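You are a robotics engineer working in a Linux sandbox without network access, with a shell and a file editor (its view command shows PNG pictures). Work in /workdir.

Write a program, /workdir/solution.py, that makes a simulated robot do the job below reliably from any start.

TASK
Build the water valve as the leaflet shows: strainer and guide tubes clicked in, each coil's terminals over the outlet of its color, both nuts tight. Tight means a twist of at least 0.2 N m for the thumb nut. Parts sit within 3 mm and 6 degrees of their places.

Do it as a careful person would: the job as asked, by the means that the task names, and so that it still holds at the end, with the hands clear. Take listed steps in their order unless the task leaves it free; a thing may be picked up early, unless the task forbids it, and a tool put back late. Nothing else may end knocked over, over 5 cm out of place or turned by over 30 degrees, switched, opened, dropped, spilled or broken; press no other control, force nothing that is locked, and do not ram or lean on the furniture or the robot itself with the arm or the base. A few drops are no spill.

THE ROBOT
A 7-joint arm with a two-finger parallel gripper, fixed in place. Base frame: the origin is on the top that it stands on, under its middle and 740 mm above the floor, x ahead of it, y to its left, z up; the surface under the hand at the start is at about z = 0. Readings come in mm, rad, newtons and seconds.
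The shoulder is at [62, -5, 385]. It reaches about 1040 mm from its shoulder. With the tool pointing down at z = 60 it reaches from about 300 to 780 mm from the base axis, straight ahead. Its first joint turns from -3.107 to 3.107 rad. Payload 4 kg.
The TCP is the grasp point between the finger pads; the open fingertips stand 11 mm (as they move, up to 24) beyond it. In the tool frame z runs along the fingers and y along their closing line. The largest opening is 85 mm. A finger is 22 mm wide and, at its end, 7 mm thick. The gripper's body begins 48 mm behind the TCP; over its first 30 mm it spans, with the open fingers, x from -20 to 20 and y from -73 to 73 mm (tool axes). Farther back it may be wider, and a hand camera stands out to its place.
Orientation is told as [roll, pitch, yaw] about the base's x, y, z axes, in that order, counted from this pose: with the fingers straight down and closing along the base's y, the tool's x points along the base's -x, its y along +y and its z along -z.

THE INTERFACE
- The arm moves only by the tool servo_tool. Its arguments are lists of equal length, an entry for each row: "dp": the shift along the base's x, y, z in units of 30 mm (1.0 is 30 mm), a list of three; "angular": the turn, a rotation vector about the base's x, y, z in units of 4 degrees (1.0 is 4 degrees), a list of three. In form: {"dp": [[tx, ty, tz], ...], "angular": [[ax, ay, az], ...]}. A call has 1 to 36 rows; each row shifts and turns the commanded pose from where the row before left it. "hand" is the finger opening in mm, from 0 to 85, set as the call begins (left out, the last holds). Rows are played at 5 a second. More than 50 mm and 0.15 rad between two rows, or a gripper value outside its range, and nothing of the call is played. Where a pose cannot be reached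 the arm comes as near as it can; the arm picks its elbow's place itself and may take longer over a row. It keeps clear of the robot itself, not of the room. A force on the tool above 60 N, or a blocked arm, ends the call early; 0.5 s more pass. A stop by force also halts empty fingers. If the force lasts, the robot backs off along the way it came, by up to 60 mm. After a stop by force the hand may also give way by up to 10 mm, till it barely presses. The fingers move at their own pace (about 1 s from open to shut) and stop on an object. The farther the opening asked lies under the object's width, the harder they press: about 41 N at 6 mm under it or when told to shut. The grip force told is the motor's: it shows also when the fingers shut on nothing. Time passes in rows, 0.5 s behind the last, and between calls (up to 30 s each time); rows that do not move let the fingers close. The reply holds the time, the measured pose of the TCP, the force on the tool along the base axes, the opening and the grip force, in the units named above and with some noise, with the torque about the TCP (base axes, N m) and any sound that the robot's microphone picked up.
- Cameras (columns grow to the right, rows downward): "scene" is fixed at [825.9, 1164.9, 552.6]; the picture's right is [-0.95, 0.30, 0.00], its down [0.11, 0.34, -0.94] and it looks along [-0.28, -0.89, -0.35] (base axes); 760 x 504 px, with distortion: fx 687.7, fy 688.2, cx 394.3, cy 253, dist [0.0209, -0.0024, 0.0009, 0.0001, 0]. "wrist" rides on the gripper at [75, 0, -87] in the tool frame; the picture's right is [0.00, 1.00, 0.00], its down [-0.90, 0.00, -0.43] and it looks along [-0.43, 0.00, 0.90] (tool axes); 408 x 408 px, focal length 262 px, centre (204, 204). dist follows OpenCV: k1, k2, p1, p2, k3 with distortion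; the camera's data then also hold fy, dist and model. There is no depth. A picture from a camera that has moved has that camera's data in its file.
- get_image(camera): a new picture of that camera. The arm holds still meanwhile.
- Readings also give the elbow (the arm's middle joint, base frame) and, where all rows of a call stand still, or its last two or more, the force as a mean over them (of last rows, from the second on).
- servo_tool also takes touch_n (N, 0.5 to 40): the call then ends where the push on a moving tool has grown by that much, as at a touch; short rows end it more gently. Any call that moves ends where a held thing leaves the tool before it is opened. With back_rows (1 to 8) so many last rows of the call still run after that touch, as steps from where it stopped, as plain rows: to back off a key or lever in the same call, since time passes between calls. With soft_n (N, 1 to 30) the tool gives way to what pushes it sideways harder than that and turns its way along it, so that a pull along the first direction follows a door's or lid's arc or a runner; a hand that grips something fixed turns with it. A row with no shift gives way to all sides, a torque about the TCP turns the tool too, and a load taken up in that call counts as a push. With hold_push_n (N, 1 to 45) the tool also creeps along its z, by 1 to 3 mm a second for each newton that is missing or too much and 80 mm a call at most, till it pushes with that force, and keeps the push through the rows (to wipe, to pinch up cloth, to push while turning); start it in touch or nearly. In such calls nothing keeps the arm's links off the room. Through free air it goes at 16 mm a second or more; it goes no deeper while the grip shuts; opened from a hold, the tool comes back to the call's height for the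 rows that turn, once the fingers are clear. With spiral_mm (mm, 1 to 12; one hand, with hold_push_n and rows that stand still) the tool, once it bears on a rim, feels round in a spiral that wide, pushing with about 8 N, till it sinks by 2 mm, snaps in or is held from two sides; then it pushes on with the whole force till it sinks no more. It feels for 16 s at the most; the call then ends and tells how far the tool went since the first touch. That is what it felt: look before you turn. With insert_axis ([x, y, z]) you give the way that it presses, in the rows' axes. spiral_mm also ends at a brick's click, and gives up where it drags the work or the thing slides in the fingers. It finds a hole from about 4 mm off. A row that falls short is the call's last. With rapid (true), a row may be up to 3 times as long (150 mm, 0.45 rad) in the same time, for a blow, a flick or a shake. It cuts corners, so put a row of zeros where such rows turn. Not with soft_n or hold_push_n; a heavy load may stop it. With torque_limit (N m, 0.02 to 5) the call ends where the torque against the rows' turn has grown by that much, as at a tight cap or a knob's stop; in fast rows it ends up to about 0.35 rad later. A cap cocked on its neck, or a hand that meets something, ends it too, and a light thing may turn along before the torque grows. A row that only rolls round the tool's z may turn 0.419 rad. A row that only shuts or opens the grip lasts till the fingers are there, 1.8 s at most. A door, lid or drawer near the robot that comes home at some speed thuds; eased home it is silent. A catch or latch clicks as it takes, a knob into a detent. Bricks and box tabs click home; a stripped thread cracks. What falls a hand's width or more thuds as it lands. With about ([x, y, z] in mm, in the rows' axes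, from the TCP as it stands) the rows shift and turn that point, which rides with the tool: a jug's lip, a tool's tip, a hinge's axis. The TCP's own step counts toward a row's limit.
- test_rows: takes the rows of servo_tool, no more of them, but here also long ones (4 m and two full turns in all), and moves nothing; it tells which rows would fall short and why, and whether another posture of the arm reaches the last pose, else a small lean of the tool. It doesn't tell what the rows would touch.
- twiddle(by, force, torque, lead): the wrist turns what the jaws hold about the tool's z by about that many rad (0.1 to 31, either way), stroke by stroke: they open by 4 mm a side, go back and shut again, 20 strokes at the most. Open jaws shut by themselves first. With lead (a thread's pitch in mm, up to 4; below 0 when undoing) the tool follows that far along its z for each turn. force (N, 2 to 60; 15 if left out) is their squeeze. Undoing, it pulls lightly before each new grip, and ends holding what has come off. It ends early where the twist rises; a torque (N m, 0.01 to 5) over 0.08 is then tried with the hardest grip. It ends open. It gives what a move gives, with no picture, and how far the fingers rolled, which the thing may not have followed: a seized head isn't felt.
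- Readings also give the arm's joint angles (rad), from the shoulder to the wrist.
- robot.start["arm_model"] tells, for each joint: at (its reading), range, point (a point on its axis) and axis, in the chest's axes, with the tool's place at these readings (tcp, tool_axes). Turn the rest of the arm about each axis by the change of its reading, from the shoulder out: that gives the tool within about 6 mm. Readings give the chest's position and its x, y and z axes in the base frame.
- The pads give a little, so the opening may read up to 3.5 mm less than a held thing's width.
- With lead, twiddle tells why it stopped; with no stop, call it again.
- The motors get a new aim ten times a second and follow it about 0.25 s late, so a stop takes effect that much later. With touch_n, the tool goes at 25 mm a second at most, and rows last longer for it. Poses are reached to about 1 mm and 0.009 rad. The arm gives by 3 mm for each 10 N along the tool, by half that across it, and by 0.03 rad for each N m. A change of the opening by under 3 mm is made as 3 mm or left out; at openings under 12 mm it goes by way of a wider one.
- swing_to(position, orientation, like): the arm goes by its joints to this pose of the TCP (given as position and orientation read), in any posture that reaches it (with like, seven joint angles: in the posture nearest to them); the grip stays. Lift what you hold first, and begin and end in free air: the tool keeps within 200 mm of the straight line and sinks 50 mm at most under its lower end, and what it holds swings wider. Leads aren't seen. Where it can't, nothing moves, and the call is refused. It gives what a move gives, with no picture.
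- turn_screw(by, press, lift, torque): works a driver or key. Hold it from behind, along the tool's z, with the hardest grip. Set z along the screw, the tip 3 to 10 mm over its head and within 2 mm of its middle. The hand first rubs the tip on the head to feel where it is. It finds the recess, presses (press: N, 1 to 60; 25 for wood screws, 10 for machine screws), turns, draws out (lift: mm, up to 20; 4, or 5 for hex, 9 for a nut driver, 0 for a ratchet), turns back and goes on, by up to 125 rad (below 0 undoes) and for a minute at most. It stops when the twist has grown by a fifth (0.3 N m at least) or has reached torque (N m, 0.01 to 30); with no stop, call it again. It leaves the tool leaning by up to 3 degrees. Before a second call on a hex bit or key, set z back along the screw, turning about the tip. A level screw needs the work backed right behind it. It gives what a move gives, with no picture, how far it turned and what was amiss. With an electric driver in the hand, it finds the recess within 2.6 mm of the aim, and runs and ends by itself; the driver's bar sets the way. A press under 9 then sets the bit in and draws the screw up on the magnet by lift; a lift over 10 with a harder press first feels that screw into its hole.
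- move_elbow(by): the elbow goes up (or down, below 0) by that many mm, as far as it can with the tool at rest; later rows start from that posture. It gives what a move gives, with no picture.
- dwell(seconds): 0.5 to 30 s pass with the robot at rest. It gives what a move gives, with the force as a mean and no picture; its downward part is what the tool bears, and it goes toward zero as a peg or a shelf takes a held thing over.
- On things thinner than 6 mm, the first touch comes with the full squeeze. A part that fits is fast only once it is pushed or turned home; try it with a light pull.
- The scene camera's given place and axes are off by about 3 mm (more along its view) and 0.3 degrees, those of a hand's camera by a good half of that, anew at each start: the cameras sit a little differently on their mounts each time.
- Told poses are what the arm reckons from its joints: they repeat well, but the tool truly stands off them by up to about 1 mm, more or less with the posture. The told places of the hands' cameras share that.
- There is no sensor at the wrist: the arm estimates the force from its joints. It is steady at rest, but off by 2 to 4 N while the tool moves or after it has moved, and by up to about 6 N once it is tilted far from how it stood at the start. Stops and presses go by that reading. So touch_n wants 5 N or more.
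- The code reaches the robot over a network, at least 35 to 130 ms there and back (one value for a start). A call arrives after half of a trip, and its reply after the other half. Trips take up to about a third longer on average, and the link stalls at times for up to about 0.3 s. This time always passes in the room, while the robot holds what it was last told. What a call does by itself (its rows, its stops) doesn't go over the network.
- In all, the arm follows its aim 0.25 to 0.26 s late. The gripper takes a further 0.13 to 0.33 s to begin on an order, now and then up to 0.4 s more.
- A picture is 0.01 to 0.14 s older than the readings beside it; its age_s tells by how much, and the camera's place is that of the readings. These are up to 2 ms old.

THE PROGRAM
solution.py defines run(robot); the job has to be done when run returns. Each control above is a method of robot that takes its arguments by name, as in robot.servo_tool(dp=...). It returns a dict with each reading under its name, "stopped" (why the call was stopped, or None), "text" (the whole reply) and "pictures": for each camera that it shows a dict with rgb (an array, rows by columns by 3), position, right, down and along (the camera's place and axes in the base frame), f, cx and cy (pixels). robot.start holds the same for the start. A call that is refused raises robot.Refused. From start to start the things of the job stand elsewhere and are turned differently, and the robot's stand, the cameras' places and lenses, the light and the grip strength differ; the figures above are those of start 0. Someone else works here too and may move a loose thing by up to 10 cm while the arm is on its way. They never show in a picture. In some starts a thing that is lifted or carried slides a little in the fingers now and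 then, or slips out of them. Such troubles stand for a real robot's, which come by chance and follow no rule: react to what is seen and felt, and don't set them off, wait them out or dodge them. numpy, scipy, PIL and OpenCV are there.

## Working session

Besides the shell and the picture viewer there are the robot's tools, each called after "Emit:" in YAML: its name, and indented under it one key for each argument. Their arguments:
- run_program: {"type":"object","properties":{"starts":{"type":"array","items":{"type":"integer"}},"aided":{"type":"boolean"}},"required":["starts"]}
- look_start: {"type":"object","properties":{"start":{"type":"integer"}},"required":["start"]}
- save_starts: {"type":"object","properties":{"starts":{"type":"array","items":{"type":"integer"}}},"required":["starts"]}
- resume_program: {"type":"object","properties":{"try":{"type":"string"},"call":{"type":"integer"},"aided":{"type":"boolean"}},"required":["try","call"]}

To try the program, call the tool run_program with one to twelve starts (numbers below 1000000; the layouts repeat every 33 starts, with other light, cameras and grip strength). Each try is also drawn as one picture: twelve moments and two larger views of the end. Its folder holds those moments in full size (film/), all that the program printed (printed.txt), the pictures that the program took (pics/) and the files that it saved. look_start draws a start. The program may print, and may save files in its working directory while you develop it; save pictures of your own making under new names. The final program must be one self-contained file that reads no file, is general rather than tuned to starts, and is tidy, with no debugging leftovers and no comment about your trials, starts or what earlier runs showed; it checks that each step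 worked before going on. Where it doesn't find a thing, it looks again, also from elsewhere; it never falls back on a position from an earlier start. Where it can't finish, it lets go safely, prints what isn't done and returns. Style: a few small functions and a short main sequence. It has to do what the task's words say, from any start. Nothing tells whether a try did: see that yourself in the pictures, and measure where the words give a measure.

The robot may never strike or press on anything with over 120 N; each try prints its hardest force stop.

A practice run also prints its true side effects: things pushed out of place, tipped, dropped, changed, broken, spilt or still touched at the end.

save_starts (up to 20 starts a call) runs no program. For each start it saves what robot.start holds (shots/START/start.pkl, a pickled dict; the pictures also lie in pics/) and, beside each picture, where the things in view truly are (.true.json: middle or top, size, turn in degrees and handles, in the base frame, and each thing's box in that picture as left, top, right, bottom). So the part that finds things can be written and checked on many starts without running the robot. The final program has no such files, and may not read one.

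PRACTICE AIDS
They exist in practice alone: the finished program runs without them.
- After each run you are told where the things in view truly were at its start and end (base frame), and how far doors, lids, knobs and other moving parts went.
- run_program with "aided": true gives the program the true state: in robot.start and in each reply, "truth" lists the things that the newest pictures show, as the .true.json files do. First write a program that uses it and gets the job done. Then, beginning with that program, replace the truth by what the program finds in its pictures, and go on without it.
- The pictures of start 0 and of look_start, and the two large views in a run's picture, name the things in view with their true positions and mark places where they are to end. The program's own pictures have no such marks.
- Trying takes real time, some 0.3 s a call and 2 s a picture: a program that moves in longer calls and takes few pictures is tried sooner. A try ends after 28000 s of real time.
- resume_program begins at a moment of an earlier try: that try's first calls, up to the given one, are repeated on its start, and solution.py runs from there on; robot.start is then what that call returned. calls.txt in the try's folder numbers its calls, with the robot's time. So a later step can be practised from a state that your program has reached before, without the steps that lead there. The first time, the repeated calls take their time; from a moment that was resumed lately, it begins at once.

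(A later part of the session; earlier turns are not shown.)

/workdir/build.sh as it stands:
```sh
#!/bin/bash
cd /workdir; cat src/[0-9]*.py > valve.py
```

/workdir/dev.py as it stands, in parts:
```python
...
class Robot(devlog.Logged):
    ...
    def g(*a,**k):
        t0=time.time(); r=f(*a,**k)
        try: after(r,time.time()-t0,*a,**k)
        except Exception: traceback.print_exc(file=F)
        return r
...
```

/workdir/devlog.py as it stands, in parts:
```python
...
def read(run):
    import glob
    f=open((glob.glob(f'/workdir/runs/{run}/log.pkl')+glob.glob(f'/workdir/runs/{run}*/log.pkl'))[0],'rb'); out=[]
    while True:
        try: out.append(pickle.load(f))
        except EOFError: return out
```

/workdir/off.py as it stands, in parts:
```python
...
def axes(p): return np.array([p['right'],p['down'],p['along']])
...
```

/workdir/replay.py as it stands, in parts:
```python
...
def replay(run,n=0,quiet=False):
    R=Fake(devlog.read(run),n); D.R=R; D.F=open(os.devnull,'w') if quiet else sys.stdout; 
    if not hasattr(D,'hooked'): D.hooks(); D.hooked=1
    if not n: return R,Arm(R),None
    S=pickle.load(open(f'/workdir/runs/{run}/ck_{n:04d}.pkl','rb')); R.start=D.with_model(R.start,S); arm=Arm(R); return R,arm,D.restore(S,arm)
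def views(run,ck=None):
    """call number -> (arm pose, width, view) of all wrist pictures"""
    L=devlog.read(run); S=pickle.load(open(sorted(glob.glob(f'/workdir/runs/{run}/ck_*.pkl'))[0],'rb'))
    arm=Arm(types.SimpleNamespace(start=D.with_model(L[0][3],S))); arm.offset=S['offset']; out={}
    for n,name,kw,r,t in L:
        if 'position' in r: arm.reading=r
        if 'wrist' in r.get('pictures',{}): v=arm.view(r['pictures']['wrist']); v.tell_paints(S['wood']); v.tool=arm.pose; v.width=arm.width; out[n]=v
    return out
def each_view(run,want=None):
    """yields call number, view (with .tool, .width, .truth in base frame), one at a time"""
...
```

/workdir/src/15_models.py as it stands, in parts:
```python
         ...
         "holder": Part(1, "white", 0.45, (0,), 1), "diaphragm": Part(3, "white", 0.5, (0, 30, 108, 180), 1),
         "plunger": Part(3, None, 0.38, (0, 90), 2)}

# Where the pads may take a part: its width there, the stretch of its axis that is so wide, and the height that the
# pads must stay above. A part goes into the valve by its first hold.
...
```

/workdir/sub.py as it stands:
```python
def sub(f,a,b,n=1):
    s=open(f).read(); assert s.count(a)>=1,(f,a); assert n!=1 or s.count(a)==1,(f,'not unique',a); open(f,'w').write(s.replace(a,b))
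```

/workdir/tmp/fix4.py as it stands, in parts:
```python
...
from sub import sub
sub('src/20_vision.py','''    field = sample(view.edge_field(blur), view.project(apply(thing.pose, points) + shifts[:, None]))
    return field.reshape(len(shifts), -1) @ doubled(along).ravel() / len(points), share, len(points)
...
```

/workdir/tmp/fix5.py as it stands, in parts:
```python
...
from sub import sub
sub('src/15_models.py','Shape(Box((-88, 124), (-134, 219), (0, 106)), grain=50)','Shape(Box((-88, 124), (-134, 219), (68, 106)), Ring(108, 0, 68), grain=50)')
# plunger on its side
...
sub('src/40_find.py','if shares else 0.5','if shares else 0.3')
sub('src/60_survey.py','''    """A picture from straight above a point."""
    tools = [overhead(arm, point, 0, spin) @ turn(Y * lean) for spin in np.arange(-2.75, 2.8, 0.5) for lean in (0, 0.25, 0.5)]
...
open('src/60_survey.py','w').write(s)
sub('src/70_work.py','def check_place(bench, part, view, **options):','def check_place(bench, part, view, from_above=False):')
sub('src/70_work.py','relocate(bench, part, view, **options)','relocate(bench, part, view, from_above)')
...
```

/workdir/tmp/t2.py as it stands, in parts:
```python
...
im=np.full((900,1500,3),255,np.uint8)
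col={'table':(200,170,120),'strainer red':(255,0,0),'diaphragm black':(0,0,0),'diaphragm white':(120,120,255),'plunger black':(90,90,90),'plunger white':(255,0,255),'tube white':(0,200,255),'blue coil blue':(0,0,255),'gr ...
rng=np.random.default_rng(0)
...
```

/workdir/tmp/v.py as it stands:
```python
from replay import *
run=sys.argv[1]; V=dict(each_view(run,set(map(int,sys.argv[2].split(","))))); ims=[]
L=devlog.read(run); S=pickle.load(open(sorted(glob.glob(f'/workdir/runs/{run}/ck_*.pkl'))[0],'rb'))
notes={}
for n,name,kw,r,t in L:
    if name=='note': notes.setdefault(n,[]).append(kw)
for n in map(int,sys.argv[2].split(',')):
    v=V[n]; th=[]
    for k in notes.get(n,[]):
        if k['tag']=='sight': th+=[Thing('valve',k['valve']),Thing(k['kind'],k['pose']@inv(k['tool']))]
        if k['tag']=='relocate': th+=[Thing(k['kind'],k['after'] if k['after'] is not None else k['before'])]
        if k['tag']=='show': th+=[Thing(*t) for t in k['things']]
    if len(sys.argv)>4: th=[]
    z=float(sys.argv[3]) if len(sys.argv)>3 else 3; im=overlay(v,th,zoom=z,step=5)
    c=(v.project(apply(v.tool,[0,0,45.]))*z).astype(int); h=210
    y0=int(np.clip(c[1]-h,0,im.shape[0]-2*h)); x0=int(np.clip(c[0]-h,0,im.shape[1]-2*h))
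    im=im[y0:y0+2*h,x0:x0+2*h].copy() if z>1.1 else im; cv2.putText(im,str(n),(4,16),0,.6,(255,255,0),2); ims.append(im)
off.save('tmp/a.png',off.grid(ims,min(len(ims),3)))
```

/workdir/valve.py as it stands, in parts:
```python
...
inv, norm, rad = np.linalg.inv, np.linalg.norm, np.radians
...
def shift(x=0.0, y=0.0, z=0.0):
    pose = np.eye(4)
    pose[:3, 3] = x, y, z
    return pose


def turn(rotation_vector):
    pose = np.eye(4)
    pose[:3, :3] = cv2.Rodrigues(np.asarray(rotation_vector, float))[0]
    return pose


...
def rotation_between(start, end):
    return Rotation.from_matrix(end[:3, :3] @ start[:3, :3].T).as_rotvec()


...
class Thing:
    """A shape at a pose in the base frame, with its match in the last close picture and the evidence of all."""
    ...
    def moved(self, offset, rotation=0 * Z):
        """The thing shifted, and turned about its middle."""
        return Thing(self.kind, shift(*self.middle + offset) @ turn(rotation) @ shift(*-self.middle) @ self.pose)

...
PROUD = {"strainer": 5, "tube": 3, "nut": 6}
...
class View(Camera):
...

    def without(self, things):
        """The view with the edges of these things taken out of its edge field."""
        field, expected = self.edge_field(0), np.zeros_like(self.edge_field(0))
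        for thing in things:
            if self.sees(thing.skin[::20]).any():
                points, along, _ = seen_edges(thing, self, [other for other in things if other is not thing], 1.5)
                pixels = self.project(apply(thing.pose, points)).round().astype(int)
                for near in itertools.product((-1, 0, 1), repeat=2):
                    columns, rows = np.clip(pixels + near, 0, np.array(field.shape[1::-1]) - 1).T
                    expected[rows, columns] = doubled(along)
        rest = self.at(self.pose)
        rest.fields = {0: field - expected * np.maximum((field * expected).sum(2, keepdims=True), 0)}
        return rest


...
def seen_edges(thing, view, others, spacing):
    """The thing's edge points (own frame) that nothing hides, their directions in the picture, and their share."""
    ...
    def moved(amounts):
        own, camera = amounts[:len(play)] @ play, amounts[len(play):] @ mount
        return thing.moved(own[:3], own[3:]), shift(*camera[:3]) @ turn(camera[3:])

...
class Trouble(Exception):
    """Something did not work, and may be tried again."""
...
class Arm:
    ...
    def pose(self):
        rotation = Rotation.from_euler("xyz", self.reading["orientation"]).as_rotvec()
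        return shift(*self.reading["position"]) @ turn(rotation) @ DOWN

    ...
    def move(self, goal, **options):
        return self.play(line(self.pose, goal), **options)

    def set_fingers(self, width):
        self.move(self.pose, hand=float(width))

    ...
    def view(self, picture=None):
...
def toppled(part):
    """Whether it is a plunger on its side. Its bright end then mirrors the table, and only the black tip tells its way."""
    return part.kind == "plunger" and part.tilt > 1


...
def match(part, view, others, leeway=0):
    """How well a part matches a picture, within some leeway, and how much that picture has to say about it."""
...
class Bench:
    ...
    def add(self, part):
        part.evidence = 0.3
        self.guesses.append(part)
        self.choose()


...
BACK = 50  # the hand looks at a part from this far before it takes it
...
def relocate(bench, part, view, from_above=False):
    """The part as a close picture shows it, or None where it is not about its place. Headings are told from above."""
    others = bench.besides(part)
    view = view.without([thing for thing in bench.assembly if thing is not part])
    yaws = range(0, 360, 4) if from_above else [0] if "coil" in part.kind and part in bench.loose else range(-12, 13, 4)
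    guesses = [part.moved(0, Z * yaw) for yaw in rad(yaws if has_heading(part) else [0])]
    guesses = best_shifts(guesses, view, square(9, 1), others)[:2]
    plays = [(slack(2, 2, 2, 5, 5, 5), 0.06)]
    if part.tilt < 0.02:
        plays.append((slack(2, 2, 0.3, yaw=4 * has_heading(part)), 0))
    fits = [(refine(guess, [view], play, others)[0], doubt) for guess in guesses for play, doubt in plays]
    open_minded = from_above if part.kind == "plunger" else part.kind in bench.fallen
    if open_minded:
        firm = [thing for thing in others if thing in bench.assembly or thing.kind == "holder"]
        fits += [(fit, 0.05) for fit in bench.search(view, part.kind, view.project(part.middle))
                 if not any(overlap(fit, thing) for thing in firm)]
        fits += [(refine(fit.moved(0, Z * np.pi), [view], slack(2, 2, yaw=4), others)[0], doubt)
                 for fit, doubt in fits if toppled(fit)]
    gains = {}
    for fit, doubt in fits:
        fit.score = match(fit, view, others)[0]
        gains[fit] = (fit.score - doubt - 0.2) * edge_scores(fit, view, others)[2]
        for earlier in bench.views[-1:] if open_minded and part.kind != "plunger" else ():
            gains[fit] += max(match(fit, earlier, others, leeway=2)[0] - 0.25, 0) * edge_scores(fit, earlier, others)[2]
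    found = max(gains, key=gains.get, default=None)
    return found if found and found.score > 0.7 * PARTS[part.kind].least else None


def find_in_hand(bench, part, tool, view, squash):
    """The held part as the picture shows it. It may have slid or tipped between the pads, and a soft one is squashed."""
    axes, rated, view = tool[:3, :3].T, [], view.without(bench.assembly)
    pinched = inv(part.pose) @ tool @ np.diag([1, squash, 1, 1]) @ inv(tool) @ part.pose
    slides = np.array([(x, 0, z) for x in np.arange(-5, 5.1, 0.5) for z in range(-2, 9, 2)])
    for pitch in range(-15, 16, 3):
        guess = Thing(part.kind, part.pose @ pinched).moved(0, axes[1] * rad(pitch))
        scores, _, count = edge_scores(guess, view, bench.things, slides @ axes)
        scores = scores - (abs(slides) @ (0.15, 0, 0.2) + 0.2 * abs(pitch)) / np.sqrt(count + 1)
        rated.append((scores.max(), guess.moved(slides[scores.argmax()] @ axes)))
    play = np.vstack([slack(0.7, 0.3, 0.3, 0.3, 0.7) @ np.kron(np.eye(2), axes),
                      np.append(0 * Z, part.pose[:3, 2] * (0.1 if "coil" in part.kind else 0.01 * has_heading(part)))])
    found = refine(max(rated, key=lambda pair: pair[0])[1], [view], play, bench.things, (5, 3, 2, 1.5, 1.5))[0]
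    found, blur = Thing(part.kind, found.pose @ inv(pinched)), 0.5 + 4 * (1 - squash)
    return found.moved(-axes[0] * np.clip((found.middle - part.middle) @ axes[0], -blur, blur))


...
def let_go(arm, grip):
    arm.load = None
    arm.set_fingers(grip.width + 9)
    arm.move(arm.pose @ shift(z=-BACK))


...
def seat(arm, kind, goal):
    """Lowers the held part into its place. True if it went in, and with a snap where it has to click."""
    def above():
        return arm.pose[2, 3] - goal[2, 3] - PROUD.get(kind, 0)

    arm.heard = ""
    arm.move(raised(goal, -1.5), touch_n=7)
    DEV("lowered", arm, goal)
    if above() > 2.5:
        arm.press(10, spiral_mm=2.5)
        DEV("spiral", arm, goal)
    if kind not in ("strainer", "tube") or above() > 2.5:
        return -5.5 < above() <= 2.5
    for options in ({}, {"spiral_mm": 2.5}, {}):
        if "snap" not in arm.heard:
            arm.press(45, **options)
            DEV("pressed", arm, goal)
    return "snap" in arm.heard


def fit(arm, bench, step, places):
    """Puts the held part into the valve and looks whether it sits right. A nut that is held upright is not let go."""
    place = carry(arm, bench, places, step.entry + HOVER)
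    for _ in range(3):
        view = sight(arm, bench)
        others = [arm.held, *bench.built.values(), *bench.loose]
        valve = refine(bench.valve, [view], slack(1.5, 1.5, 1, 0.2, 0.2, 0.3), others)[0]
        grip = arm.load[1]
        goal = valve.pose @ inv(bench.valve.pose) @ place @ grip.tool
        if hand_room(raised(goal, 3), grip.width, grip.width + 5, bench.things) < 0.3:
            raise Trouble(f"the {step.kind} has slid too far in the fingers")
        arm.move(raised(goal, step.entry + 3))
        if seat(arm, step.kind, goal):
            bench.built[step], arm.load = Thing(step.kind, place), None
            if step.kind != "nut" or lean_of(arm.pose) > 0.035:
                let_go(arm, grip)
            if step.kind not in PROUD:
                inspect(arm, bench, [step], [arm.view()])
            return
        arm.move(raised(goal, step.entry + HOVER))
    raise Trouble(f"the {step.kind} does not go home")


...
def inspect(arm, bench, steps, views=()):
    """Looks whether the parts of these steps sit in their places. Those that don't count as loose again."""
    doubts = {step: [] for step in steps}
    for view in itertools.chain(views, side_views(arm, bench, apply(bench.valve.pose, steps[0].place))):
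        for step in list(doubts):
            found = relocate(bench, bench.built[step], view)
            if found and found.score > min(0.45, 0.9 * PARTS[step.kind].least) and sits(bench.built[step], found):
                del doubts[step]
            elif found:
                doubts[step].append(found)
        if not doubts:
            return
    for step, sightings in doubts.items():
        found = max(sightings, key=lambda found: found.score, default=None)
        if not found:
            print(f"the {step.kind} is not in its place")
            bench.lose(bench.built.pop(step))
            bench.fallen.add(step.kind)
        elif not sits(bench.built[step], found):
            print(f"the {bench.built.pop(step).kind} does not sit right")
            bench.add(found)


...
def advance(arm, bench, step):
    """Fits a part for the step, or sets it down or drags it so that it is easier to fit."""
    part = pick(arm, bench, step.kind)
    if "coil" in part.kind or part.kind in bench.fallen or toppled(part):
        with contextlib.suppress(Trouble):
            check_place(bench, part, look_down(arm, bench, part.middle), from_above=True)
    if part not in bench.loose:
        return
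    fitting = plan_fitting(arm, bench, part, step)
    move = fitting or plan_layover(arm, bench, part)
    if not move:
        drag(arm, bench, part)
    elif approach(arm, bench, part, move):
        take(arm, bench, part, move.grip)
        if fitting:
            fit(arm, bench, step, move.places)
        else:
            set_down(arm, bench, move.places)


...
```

```bash
cd /workdir && cat > tmp/sg.py <<'E'
import glob,re,sys,numpy as np
kind=sys.argv[1]; rows=[]
for f in sorted(glob.glob('runs/02[235]_start*/dev.txt')+glob.glob('runs/018_start*/dev.txt')):
    for l in open(f):
        m=re.match(r'\[(\d+).*sight (.*) moved \[(.*?)\] \[(.*?)\] w (\S+) score (\S+) \| true \[(.*?)\] t(\S+)',l)
        if m and kind in m[2]:
            a=[np.array(m[i].split(),float) for i in (3,4,7)]; rows.append((f[5:-8],m[1],*a,m[6],m[8]))
print(len(rows))
for r in rows:
    if abs(r[2][0])>1.2 or abs(r[3][1])>4 or np.linalg.norm(r[4][:2])>float(sys.argv[2]) or abs(r[4][2])>2.5: print(*r)
E
python tmp/sg.py plunger 2.3
```

```text
169
018_start34 104 [-0.6  0.1 -0. ] [ 0.   0.1 -0. ] [3. 0. 2.] 0.11 1
018_start34 108 [-0.9  0.1 -0. ] [ 0.1  0.2 -0. ] [3. 0. 3.] 0.15 0
018_start34 113 [-1.8  0.2 -0. ] [-0.  -0.1 -0. ] [4. 0. 3.] 0.53 1
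018_start34 132 [-1.5  0.3 -0. ] [ 0.   0.1 -0. ] [2. 2. 1.] 0.27 0
018_start34 136 [-0.   0.1 -0. ] [-0.  -0.4  0. ] [2. 2. 1.] 0.22 1
018_start34 141 [-0.6 -0.2 -0. ] [ 0.   0.2 -0. ] [1. 2. 3.] 0.58 1
018_start34 164 [-1.1  0.4  0. ] [ 0.   0.1 -0. ] [2. 1. 3.] 0.18 0
018_start34 168 [-0.7 -0.1 -0.1] [-0.   0.2  0. ] [3. 0. 3.] 0.22 1
018_start34 173 [-0.7 -0.  -0.1] [-0.   0.1 -0. ] [3. 1. 4.] 0.52 2
018_start40 147 [-1.8 -0.1 -0. ] [0.  0.2 0. ] [ 0. -1.  2.] 0.21 0
018_start40 151 [-0.9 -0.1 -0. ] [-0.   0.2  0. ] [ 1. -1.  3.] 0.21 0
018_start40 156 [-0.   0.1 -0.1] [0.  0.2 0. ] [3. 0. 3.] 0.36 1
018_start40 176 [-1.4 -0.  -0. ] [0.  0.1 0. ] [-0. -2.  2.] 0.14 0
018_start40 185 [ 0.   0.1 -0. ] [-0.   0.1 -0. ] [ 2. -2.  2.] 0.34 1
018_start62 156 [-1.5 -0.4  0. ] [ 0.  0. -0.] [-0. -1.  1.] 0.44 1
018_start62 160 [-1.7  0.   0. ] [-0.  -0.5  0. ] [-1. -2.  1.] 0.49 2
023_start72 306 [-1.6 -0.1  0. ] [-0.   0.3  0. ] [ 1.  0. -1.] 0.16 90
025_start72 125 [-4.9  0.  -2.1] [0.  0.1 0. ] [6. 0. 7.] 0.29 0
025_start78 179 [-1.3 -0.1  0. ] [ 0. -0. -0.] [-0.  0.  0.] 0.14 1
025_start82 124 [ 4.  -0.1  0. ] [0.  0.3 0. ] [-5. -1.  1.] 0.32 1
```

```bash
cd /workdir && export PYTHONPATH=$PYTHONPATH:tmp && python - <<'E'
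import glob,re,sys,numpy as np
rows=[]
for f in sorted(glob.glob('runs/02[235]_start*/dev.txt')):
    for l in open(f):
        m=re.match(r'\[(\d+).*sight (.*) moved \[(.*?)\] \[(.*?)\] w (\S+) score (\S+) \| true \[(.*?)\] t(\S+)',l)
        if m:
            a=[np.array(m[i].split(),float) for i in (3,4,7)]; rows.append((m[2].split()[-1],f[5:-8],m[1],*a,m[6],m[8]))
for k in 'strainer diaphragm plunger tube coil yoke nut'.split():
    R=[r for r in rows if r[0]==k]; A=np.array([np.r_[r[3],r[4],r[5]] for r in R])
    print(k,len(R),'x',np.percentile(abs(A[:,0]),[50,90,99,100]).round(1),'z',np.percentile(A[:,2],[0,5,50,90,100]).round(1),'pitch',np.percentile(abs(A[:,4]),[50,90,99,100]).round(1),'res',np.percentile(np.linalg.norm(A[:,6:8],axis=1),[50,90,99,100]).round(1),np.percentile(A[:,8],[0,5,50,95,100]))
for r in rows:
    if abs(r[3][0])>1.8 or abs(r[4][1])>5 or r[0]=='plunger' and abs(r[3][2])>1: print(*r)
E
python tmp/v.py 025_start82 124,171,155 5
```

```text
strainer 36 x [0.  0.5 0.9 1.1] z [-2.1 -0.1  0.   0.   0.1] pitch [0.2 0.4 2.1 3. ] res [1.  1.4 1.9 2.2] [-1.   -0.25  0.    0.25  1.  ]
diaphragm 97 x [0.  0.  1.1 1.3] z [-0.1 -0.1  0.   0.   2. ] pitch [0.1 0.2 0.4 3. ] res [1.  1.4 2.2 2.2] [-1. -1.  0.  1.  2.]
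plunger 112 x [0.  0.8 3.7 4.9] z [-2.1 -0.   0.   0.   6. ] pitch [0.1 0.3 2.8 3.2] res [1.  1.4 4.8 6. ] [-2. -1.  0.  1.  7.]
tube 209 x [0.1 1.1 2.9 4.2] z [-2.1 -2.   0.   2.   4.1] pitch [0.3 2.3 3.2 3.4] res [1.  2.2 4.2 4.5] [-11.  -3.   0.   2.   4.]
coil 98 x [0.  0.9 1.5 2.1] z [-0.2 -0.   0.1  1.8  2.1] pitch [0.2 0.5 2.6 2.7] res [3.2 4.5 5.4 5.4] [-1.  0.  0.  2.  3.]
yoke 27 x [0.  1.5 2.1 2.1] z [-1.5 -1.3 -0.4  0.8  3.8] pitch [0.2 1.1 2.4 2.6] res [1.  1.4 2.2 2.2] [-2.  -1.   0.   2.4  4. ]
nut 55 x [0.  1.  1.4 1.6] z [-0.1 -0.1  0.   0.1  2. ] pitch [0.3 0.6 2.7 2.7] res [1.  1.4 1.7 2. ] [-3. -1.  0.  1.  2.]
plunger 022_start85 217 [-0.4 -0.1 -2. ] [-0.   0.2 -0. ] [ 1.  1. -2.] 0.41 0
tube 022_start90 144 [-2.9  0.   2.1] [-0.   0.4  0. ] [1. 3. 1.] 0.72 102
coil 022_start93 337 [ 2.1  0.4 -0.1] [ 0.4  0.7 -1.4] [-2. -2.  1.] 0.63 1
tube 022_start94 192 [-1.9 -0.1 -0.1] [-0.  0. -0.] [-1.  0.  3.] 0.59 1
yoke 023_start66 318 [-2.1 -0.  -0.5] [-0.1  0.5 -0.1] [ 1.  1. -1.] 0.59 0
plunger 023_start69 100 [0.9 0.3 6. ] [ 0.  -0.1 -0. ] [-0. -0. -0.] 0.40 1
tube 023_start70 207 [-3.6  0.1 -2. ] [ 0.  -0.1 -0. ] [ -0.  -3. -11.] 0.39 0
tube 023_start77 167 [-1.9 -0.1  2. ] [-0.1 -0.  -0. ] [ 1. -0.  2.] 0.52 0
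plunger 023_start78 268 [ 0.  -0.4  2. ] [-0.   0.1 -0. ] [1. 0. 2.] 0.53 90
yoke 023_start83 438 [-2.   0.2  3.8] [-0.2 -2.6 -0.3] [-2. -1.  4.] 0.46 0
tube 023_start88 168 [-4.2  0.   4.1] [ 0.   0.2 -0. ] [-4.  2.  2.] 0.50 102
tube 023_start98 294 [-2.  -0.1 -0. ] [ 0.   0.1 -0. ] [-0.  0.  4.] 0.44 0
plunger 025_start72 125 [-4.9  0.  -2.1] [0.  0.1 0. ] [6. 0. 7.] 0.29 0
tube 025_start80 213 [-2.3 -0.1 -0. ] [ 0.  -2.9 -0. ] [0. 1. 3.] 0.60 4
plunger 025_start82 124 [ 4.  -0.1  0. ] [0.  0.3 0. ] [-5. -1.  1.] 0.32 1
tube 025_start84 186 [-2.5 -0.   0. ] [ 0.   0.2 -0. ] [-4.  2.  2.] 0.55 102
```

View /workdir/tmp/a.png

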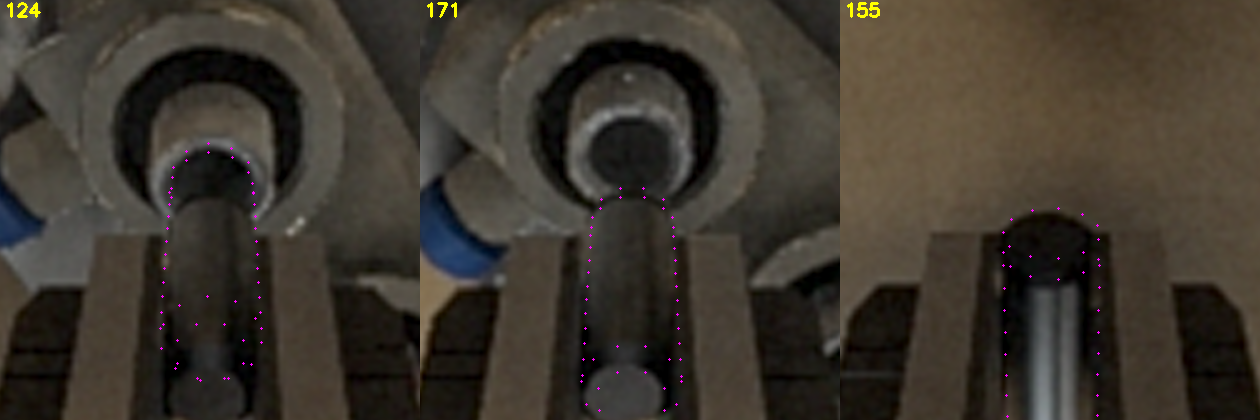

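```bash
cd /workdir && cp valve.py old/valve_025.py && cat > tmp/fix6.py <<'E'
from sub import sub
sub('src/20_vision.py','''    def without(self, things):
        """The view with the edges of these things taken out of its edge field."""''','''    def without(self, things, covers=()):
        """The view with the edges of these things taken out of its edge field, but for those behind the covers."""''')
sub('src/20_vision.py','''                points, along, _ = seen_edges(thing, self, [other for other in things if other is not thing], 1.5)
''','''                others = [other for other in (*things, *covers) if other is not thing]
                points, along, _ = seen_edges(thing, self, others, 1.5)
''')
sub('src/60_survey.py','''    view = view.without([thing for thing in bench.assembly if thing is not part])
''','''    view = view.without([thing for thing in bench.assembly if thing is not part], [part] if part in bench.loose else [])
''')
sub('src/60_survey.py','''    slides = np.array([(x, 0, z) for x in np.arange(-5, 5.1, 0.5) for z in range(-2, 9, 2)])
''','''    aside = 1 if part.kind == "plunger" else 5  # between the pads a plunger shows too little to tell more
    slides = np.array([(x, 0, z) for x in np.arange(-aside, aside + 0.1, 0.5) for z in range(-2, 13, 2)])
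''')
sub('src/60_survey.py','''    found, blur = Thing(part.kind, found.pose @ inv(pinched)), 0.5 + 4 * (1 - squash)
    return found.moved(-axes[0] * np.clip((found.middle - part.middle) @ axes[0], -blur, blur))''','''    found, doubt = Thing(part.kind, found.pose @ inv(pinched)), 0.5 + 4 * (1 - squash)
    return found.moved(-axes[0] * np.clip((found.middle - part.middle) @ axes[0], -doubt, doubt))''')
sub('src/70_work.py','''        return -5.5 < above() <= 2.5
''','''        return above() <= 2.5 and (kind != "nut" or above() > -5.5)
''')
sub('src/70_work.py','''def fit(arm, bench, step, places):''','''def still_there(arm, grip):
    """Whether the fingers, sent back to where they have just let go of a part, close on it again."""
    arm.move(arm.pose @ shift(z=BACK - 2), touch_n=8)
    arm.set_fingers(grip.width - 6)
    felt = arm.holds and abs(arm.width - grip.width) < 2
    let_go(arm, grip)
    return felt


def fit(arm, bench, step, places):''')
sub('src/70_work.py','''            if step.kind not in PROUD:
                inspect''','''            if step.kind == "plunger" and not still_there(arm, grip):
                arm.dropped = bench.built.pop(step)
                raise Trouble("the plunger has not stayed in its place")
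            if step.kind not in PROUD:
                inspect''')
E
export PYTHONPATH=$PYTHONPATH:tmp; python tmp/fix6.py && ./build.sh && cat > tmp/c1.py <<'E'
from replay import *
for run,ck,ns in (('025_start71',292,{325,364,400,411,422,436,534}),('025_start98',None,{362,402,425})):
    cks=sorted(glob.glob(f'runs/{run}/ck_*.pkl')); ck=max(int(c[-8:-4]) for c in cks if int(c[-8:-4])<min(ns)-5)
    R,arm,b=replay(run,ck,True)
    for n,v in each_view(run,ns):
        p=Thing('brown coil',b.valve.pose@shift(46,0,48.3)@turn(Z*1.0)); b.guesses=[g for g in b.guesses if g.kind!=p.kind]; b.add(p)
        for fallen in (0,1):
            b.fallen={p.kind} if fallen else set()
            f=M.relocate(b,p,v,True); print(run,n,fallen,f and (round(f.score,2),(f.middle-p.middle).round(1),np.degrees(rotation_between(b.valve.pose,f.pose)).round()))
E
timeout 500 python tmp/c1.py
```

```text
025_start71 325 0 (np.float64(0.41), array([ 0.2,  0.1, -0. ]), array([ 0.,  0., -3.]))
025_start71 325 1 (np.float64(0.41), array([ 0.2,  0.1, -0. ]), array([ 0.,  0., -3.]))
025_start71 364 0 (np.float64(0.35), array([ 0.4, -0. , -0.1]), array([ 0.,  0., -3.]))
025_start71 364 1 (np.float64(0.35), array([ 0.4, -0. , -0.1]), array([ 0.,  0., -3.]))
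025_start71 400 0 (np.float64(0.36), array([ 0.6, -0.1, -0.1]), array([ 0.,  0., -3.]))
025_start71 400 1 (np.float64(0.36), array([ 0.6, -0.1, -0.1]), array([ 0.,  0., -3.]))
025_start71 411 0 (np.float64(0.32), array([0.4, 0.2, 0. ]), array([ 0.,  0., -3.]))
025_start71 411 1 (np.float64(0.32), array([0.4, 0.2, 0. ]), array([ 0.,  0., -3.]))
025_start71 422 0 (np.float64(0.41), array([ 1.1,  0.4, -0. ]), array([ 1., -3.,  1.]))
025_start71 422 1 (np.float64(0.41), array([ 1.1,  0.4, -0. ]), array([ 1., -3.,  1.]))
025_start71 436 0 (np.float64(0.29), array([ 0.3,  0. , -0. ]), array([ 0.,  0., -3.]))
025_start71 436 1 (np.float64(0.29), array([ 0.3,  0. , -0. ]), array([ 0.,  0., -3.]))
025_start71 534 0 (np.float64(0.39), array([ 1. , -0.4, -0.1]), array([ 0.,  0., -3.]))
025_start71 534 1 (np.float64(0.39), array([ 1. , -0.4, -0.1]), array([ 0.,  0., -3.]))
025_start98 362 0 (np.float64(0.43), array([-0.1,  0.5, -0. ]), array([0., 0., 7.]))
025_start98 362 1 (np.float64(0.43), array([-0.1,  0.5, -0. ]), array([0., 0., 7.]))
025_start98 402 0 (np.float64(0.36), array([ 0.1,  0.4, -0. ]), array([0., 0., 7.]))
025_start98 402 1 (np.float64(0.36), array([ 0.1,  0.4, -0. ]), array([0., 0., 7.]))
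025_start98 425 0 (np.float64(0.42), array([ 0.7, -0.2,  1.4]), array([-2., -3.,  5.]))
025_start98 425 1 (np.float64(0.42), array([ 0.7, -0.2,  1.4]), array([-2., -3.,  5.]))
```

```bash
cd /workdir && export PYTHONPATH=$PYTHONPATH:tmp; python - <<'E'
from sub import sub
sub('src/70_work.py','''    if "coil" in part.kind or part.kind in bench.fallen or toppled(part):
''','''    if part.score < CLEAR and ("coil" in part.kind or part.kind in bench.fallen or toppled(part)):
''')
sub('src/70_work.py','''found.score > min(0.45, 0.9''','''found.score > min(CLEAR, 0.9''')
sub('src/15_models.py','''# Where the pads may take''','''CLEAR = 0.45  # a match that leaves no doubt

# Where the pads may take''')
sub('src/15_models.py','''(0, 90), 2)}

CLEAR''','''(0, 90), 2)}
CLEAR''')
E
./build.sh; sed -n '/^PARTS/,/^Hold/p' valve.py; cat > tmp/s1.py <<'E'
from replay import *
# replay sights of plungers with the present code
import re
for run in ('025_start72','025_start82','023_start69','022_start85','023_start70'):
    L=devlog.read(run); txt=open(f'runs/{run}/dev.txt').read()
    for m in re.finditer(r'\[(\d+) .*sight (plunger|tube) moved \[(.*?)\] \[(.*?)\].*true (\[.*?\])',txt):
        n=int(m[1]); mv=np.array(m[3].split(),float)
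        if abs(mv).max()<2.5: continue
        ck=max(int(c[-8:-4]) for c in glob.glob(f'runs/{run}/ck_*.pkl') if int(c[-8:-4])<n)
        R,arm,b=replay(run,ck,True); (_,v),=each_view(run,{n})
        after=[Thing(*k['things'][0]) for q,name,k,r,t in L if q==n and name=='note' and k['tag']=='show'][0]
        prior=after.moved(-v.tool[:3,:3]@mv); b.loose=[]
        f=find_in_hand(b,prior,v.tool,v,1)
        print(run,n,m[2],'old',mv,'true res',m[5],'new',((f.middle-prior.middle)@v.tool[:3,:3]).round(1))
E
timeout 500 python tmp/s1.py
```

```text
PARTS = {**{colour + " coil": Part(1, colour, 0.36, (0, 90, 180), 1) for colour in SEATS},
         "strainer": Part(1, "red", 0.36, (0, 110, 73, 180), 2), "nut": Part(2, "brass", 0.36, (0, 90, 45, 180), 1),
         "tube": Part(3, "white", 0.33, (0, 103, 36, 180), 2), "yoke": Part(1, "white", 0.4, (0,), 1),
         "holder": Part(1, "white", 0.45, (0,), 1), "diaphragm": Part(3, "white", 0.5, (0, 30, 108, 180), 1),
         "plunger": Part(3, None, 0.38, (0, 90), 2)}
CLEAR = 0.45  # a match that leaves no doubt

# Where the pads may take a part: its width there, the stretch of its axis that is so wide, and the height that the
# pads must stay above. A part goes into the valve by its first hold.
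Hold = collections.namedtuple("Hold", "width low high above", defaults=[-99])
025_start72 125 plunger old [-4.9  0.  -2.1] true res [6. 0. 7.] new [-0.   0.1 -0. ]
025_start82 124 plunger old [ 4.  -0.1  0. ] true res [-5. -1.  1.] new [ 0.  -0.1 -2. ]
023_start69 100 plunger old [0.9 0.3 6. ] true res [-0. -0. -0.] new [-0.   0.2  8. ]
023_start70 207 tube old [-3.6  0.1 -2. ] true res [ -0.  -3. -11.] new [-3.6  0.1 -2. ]
```

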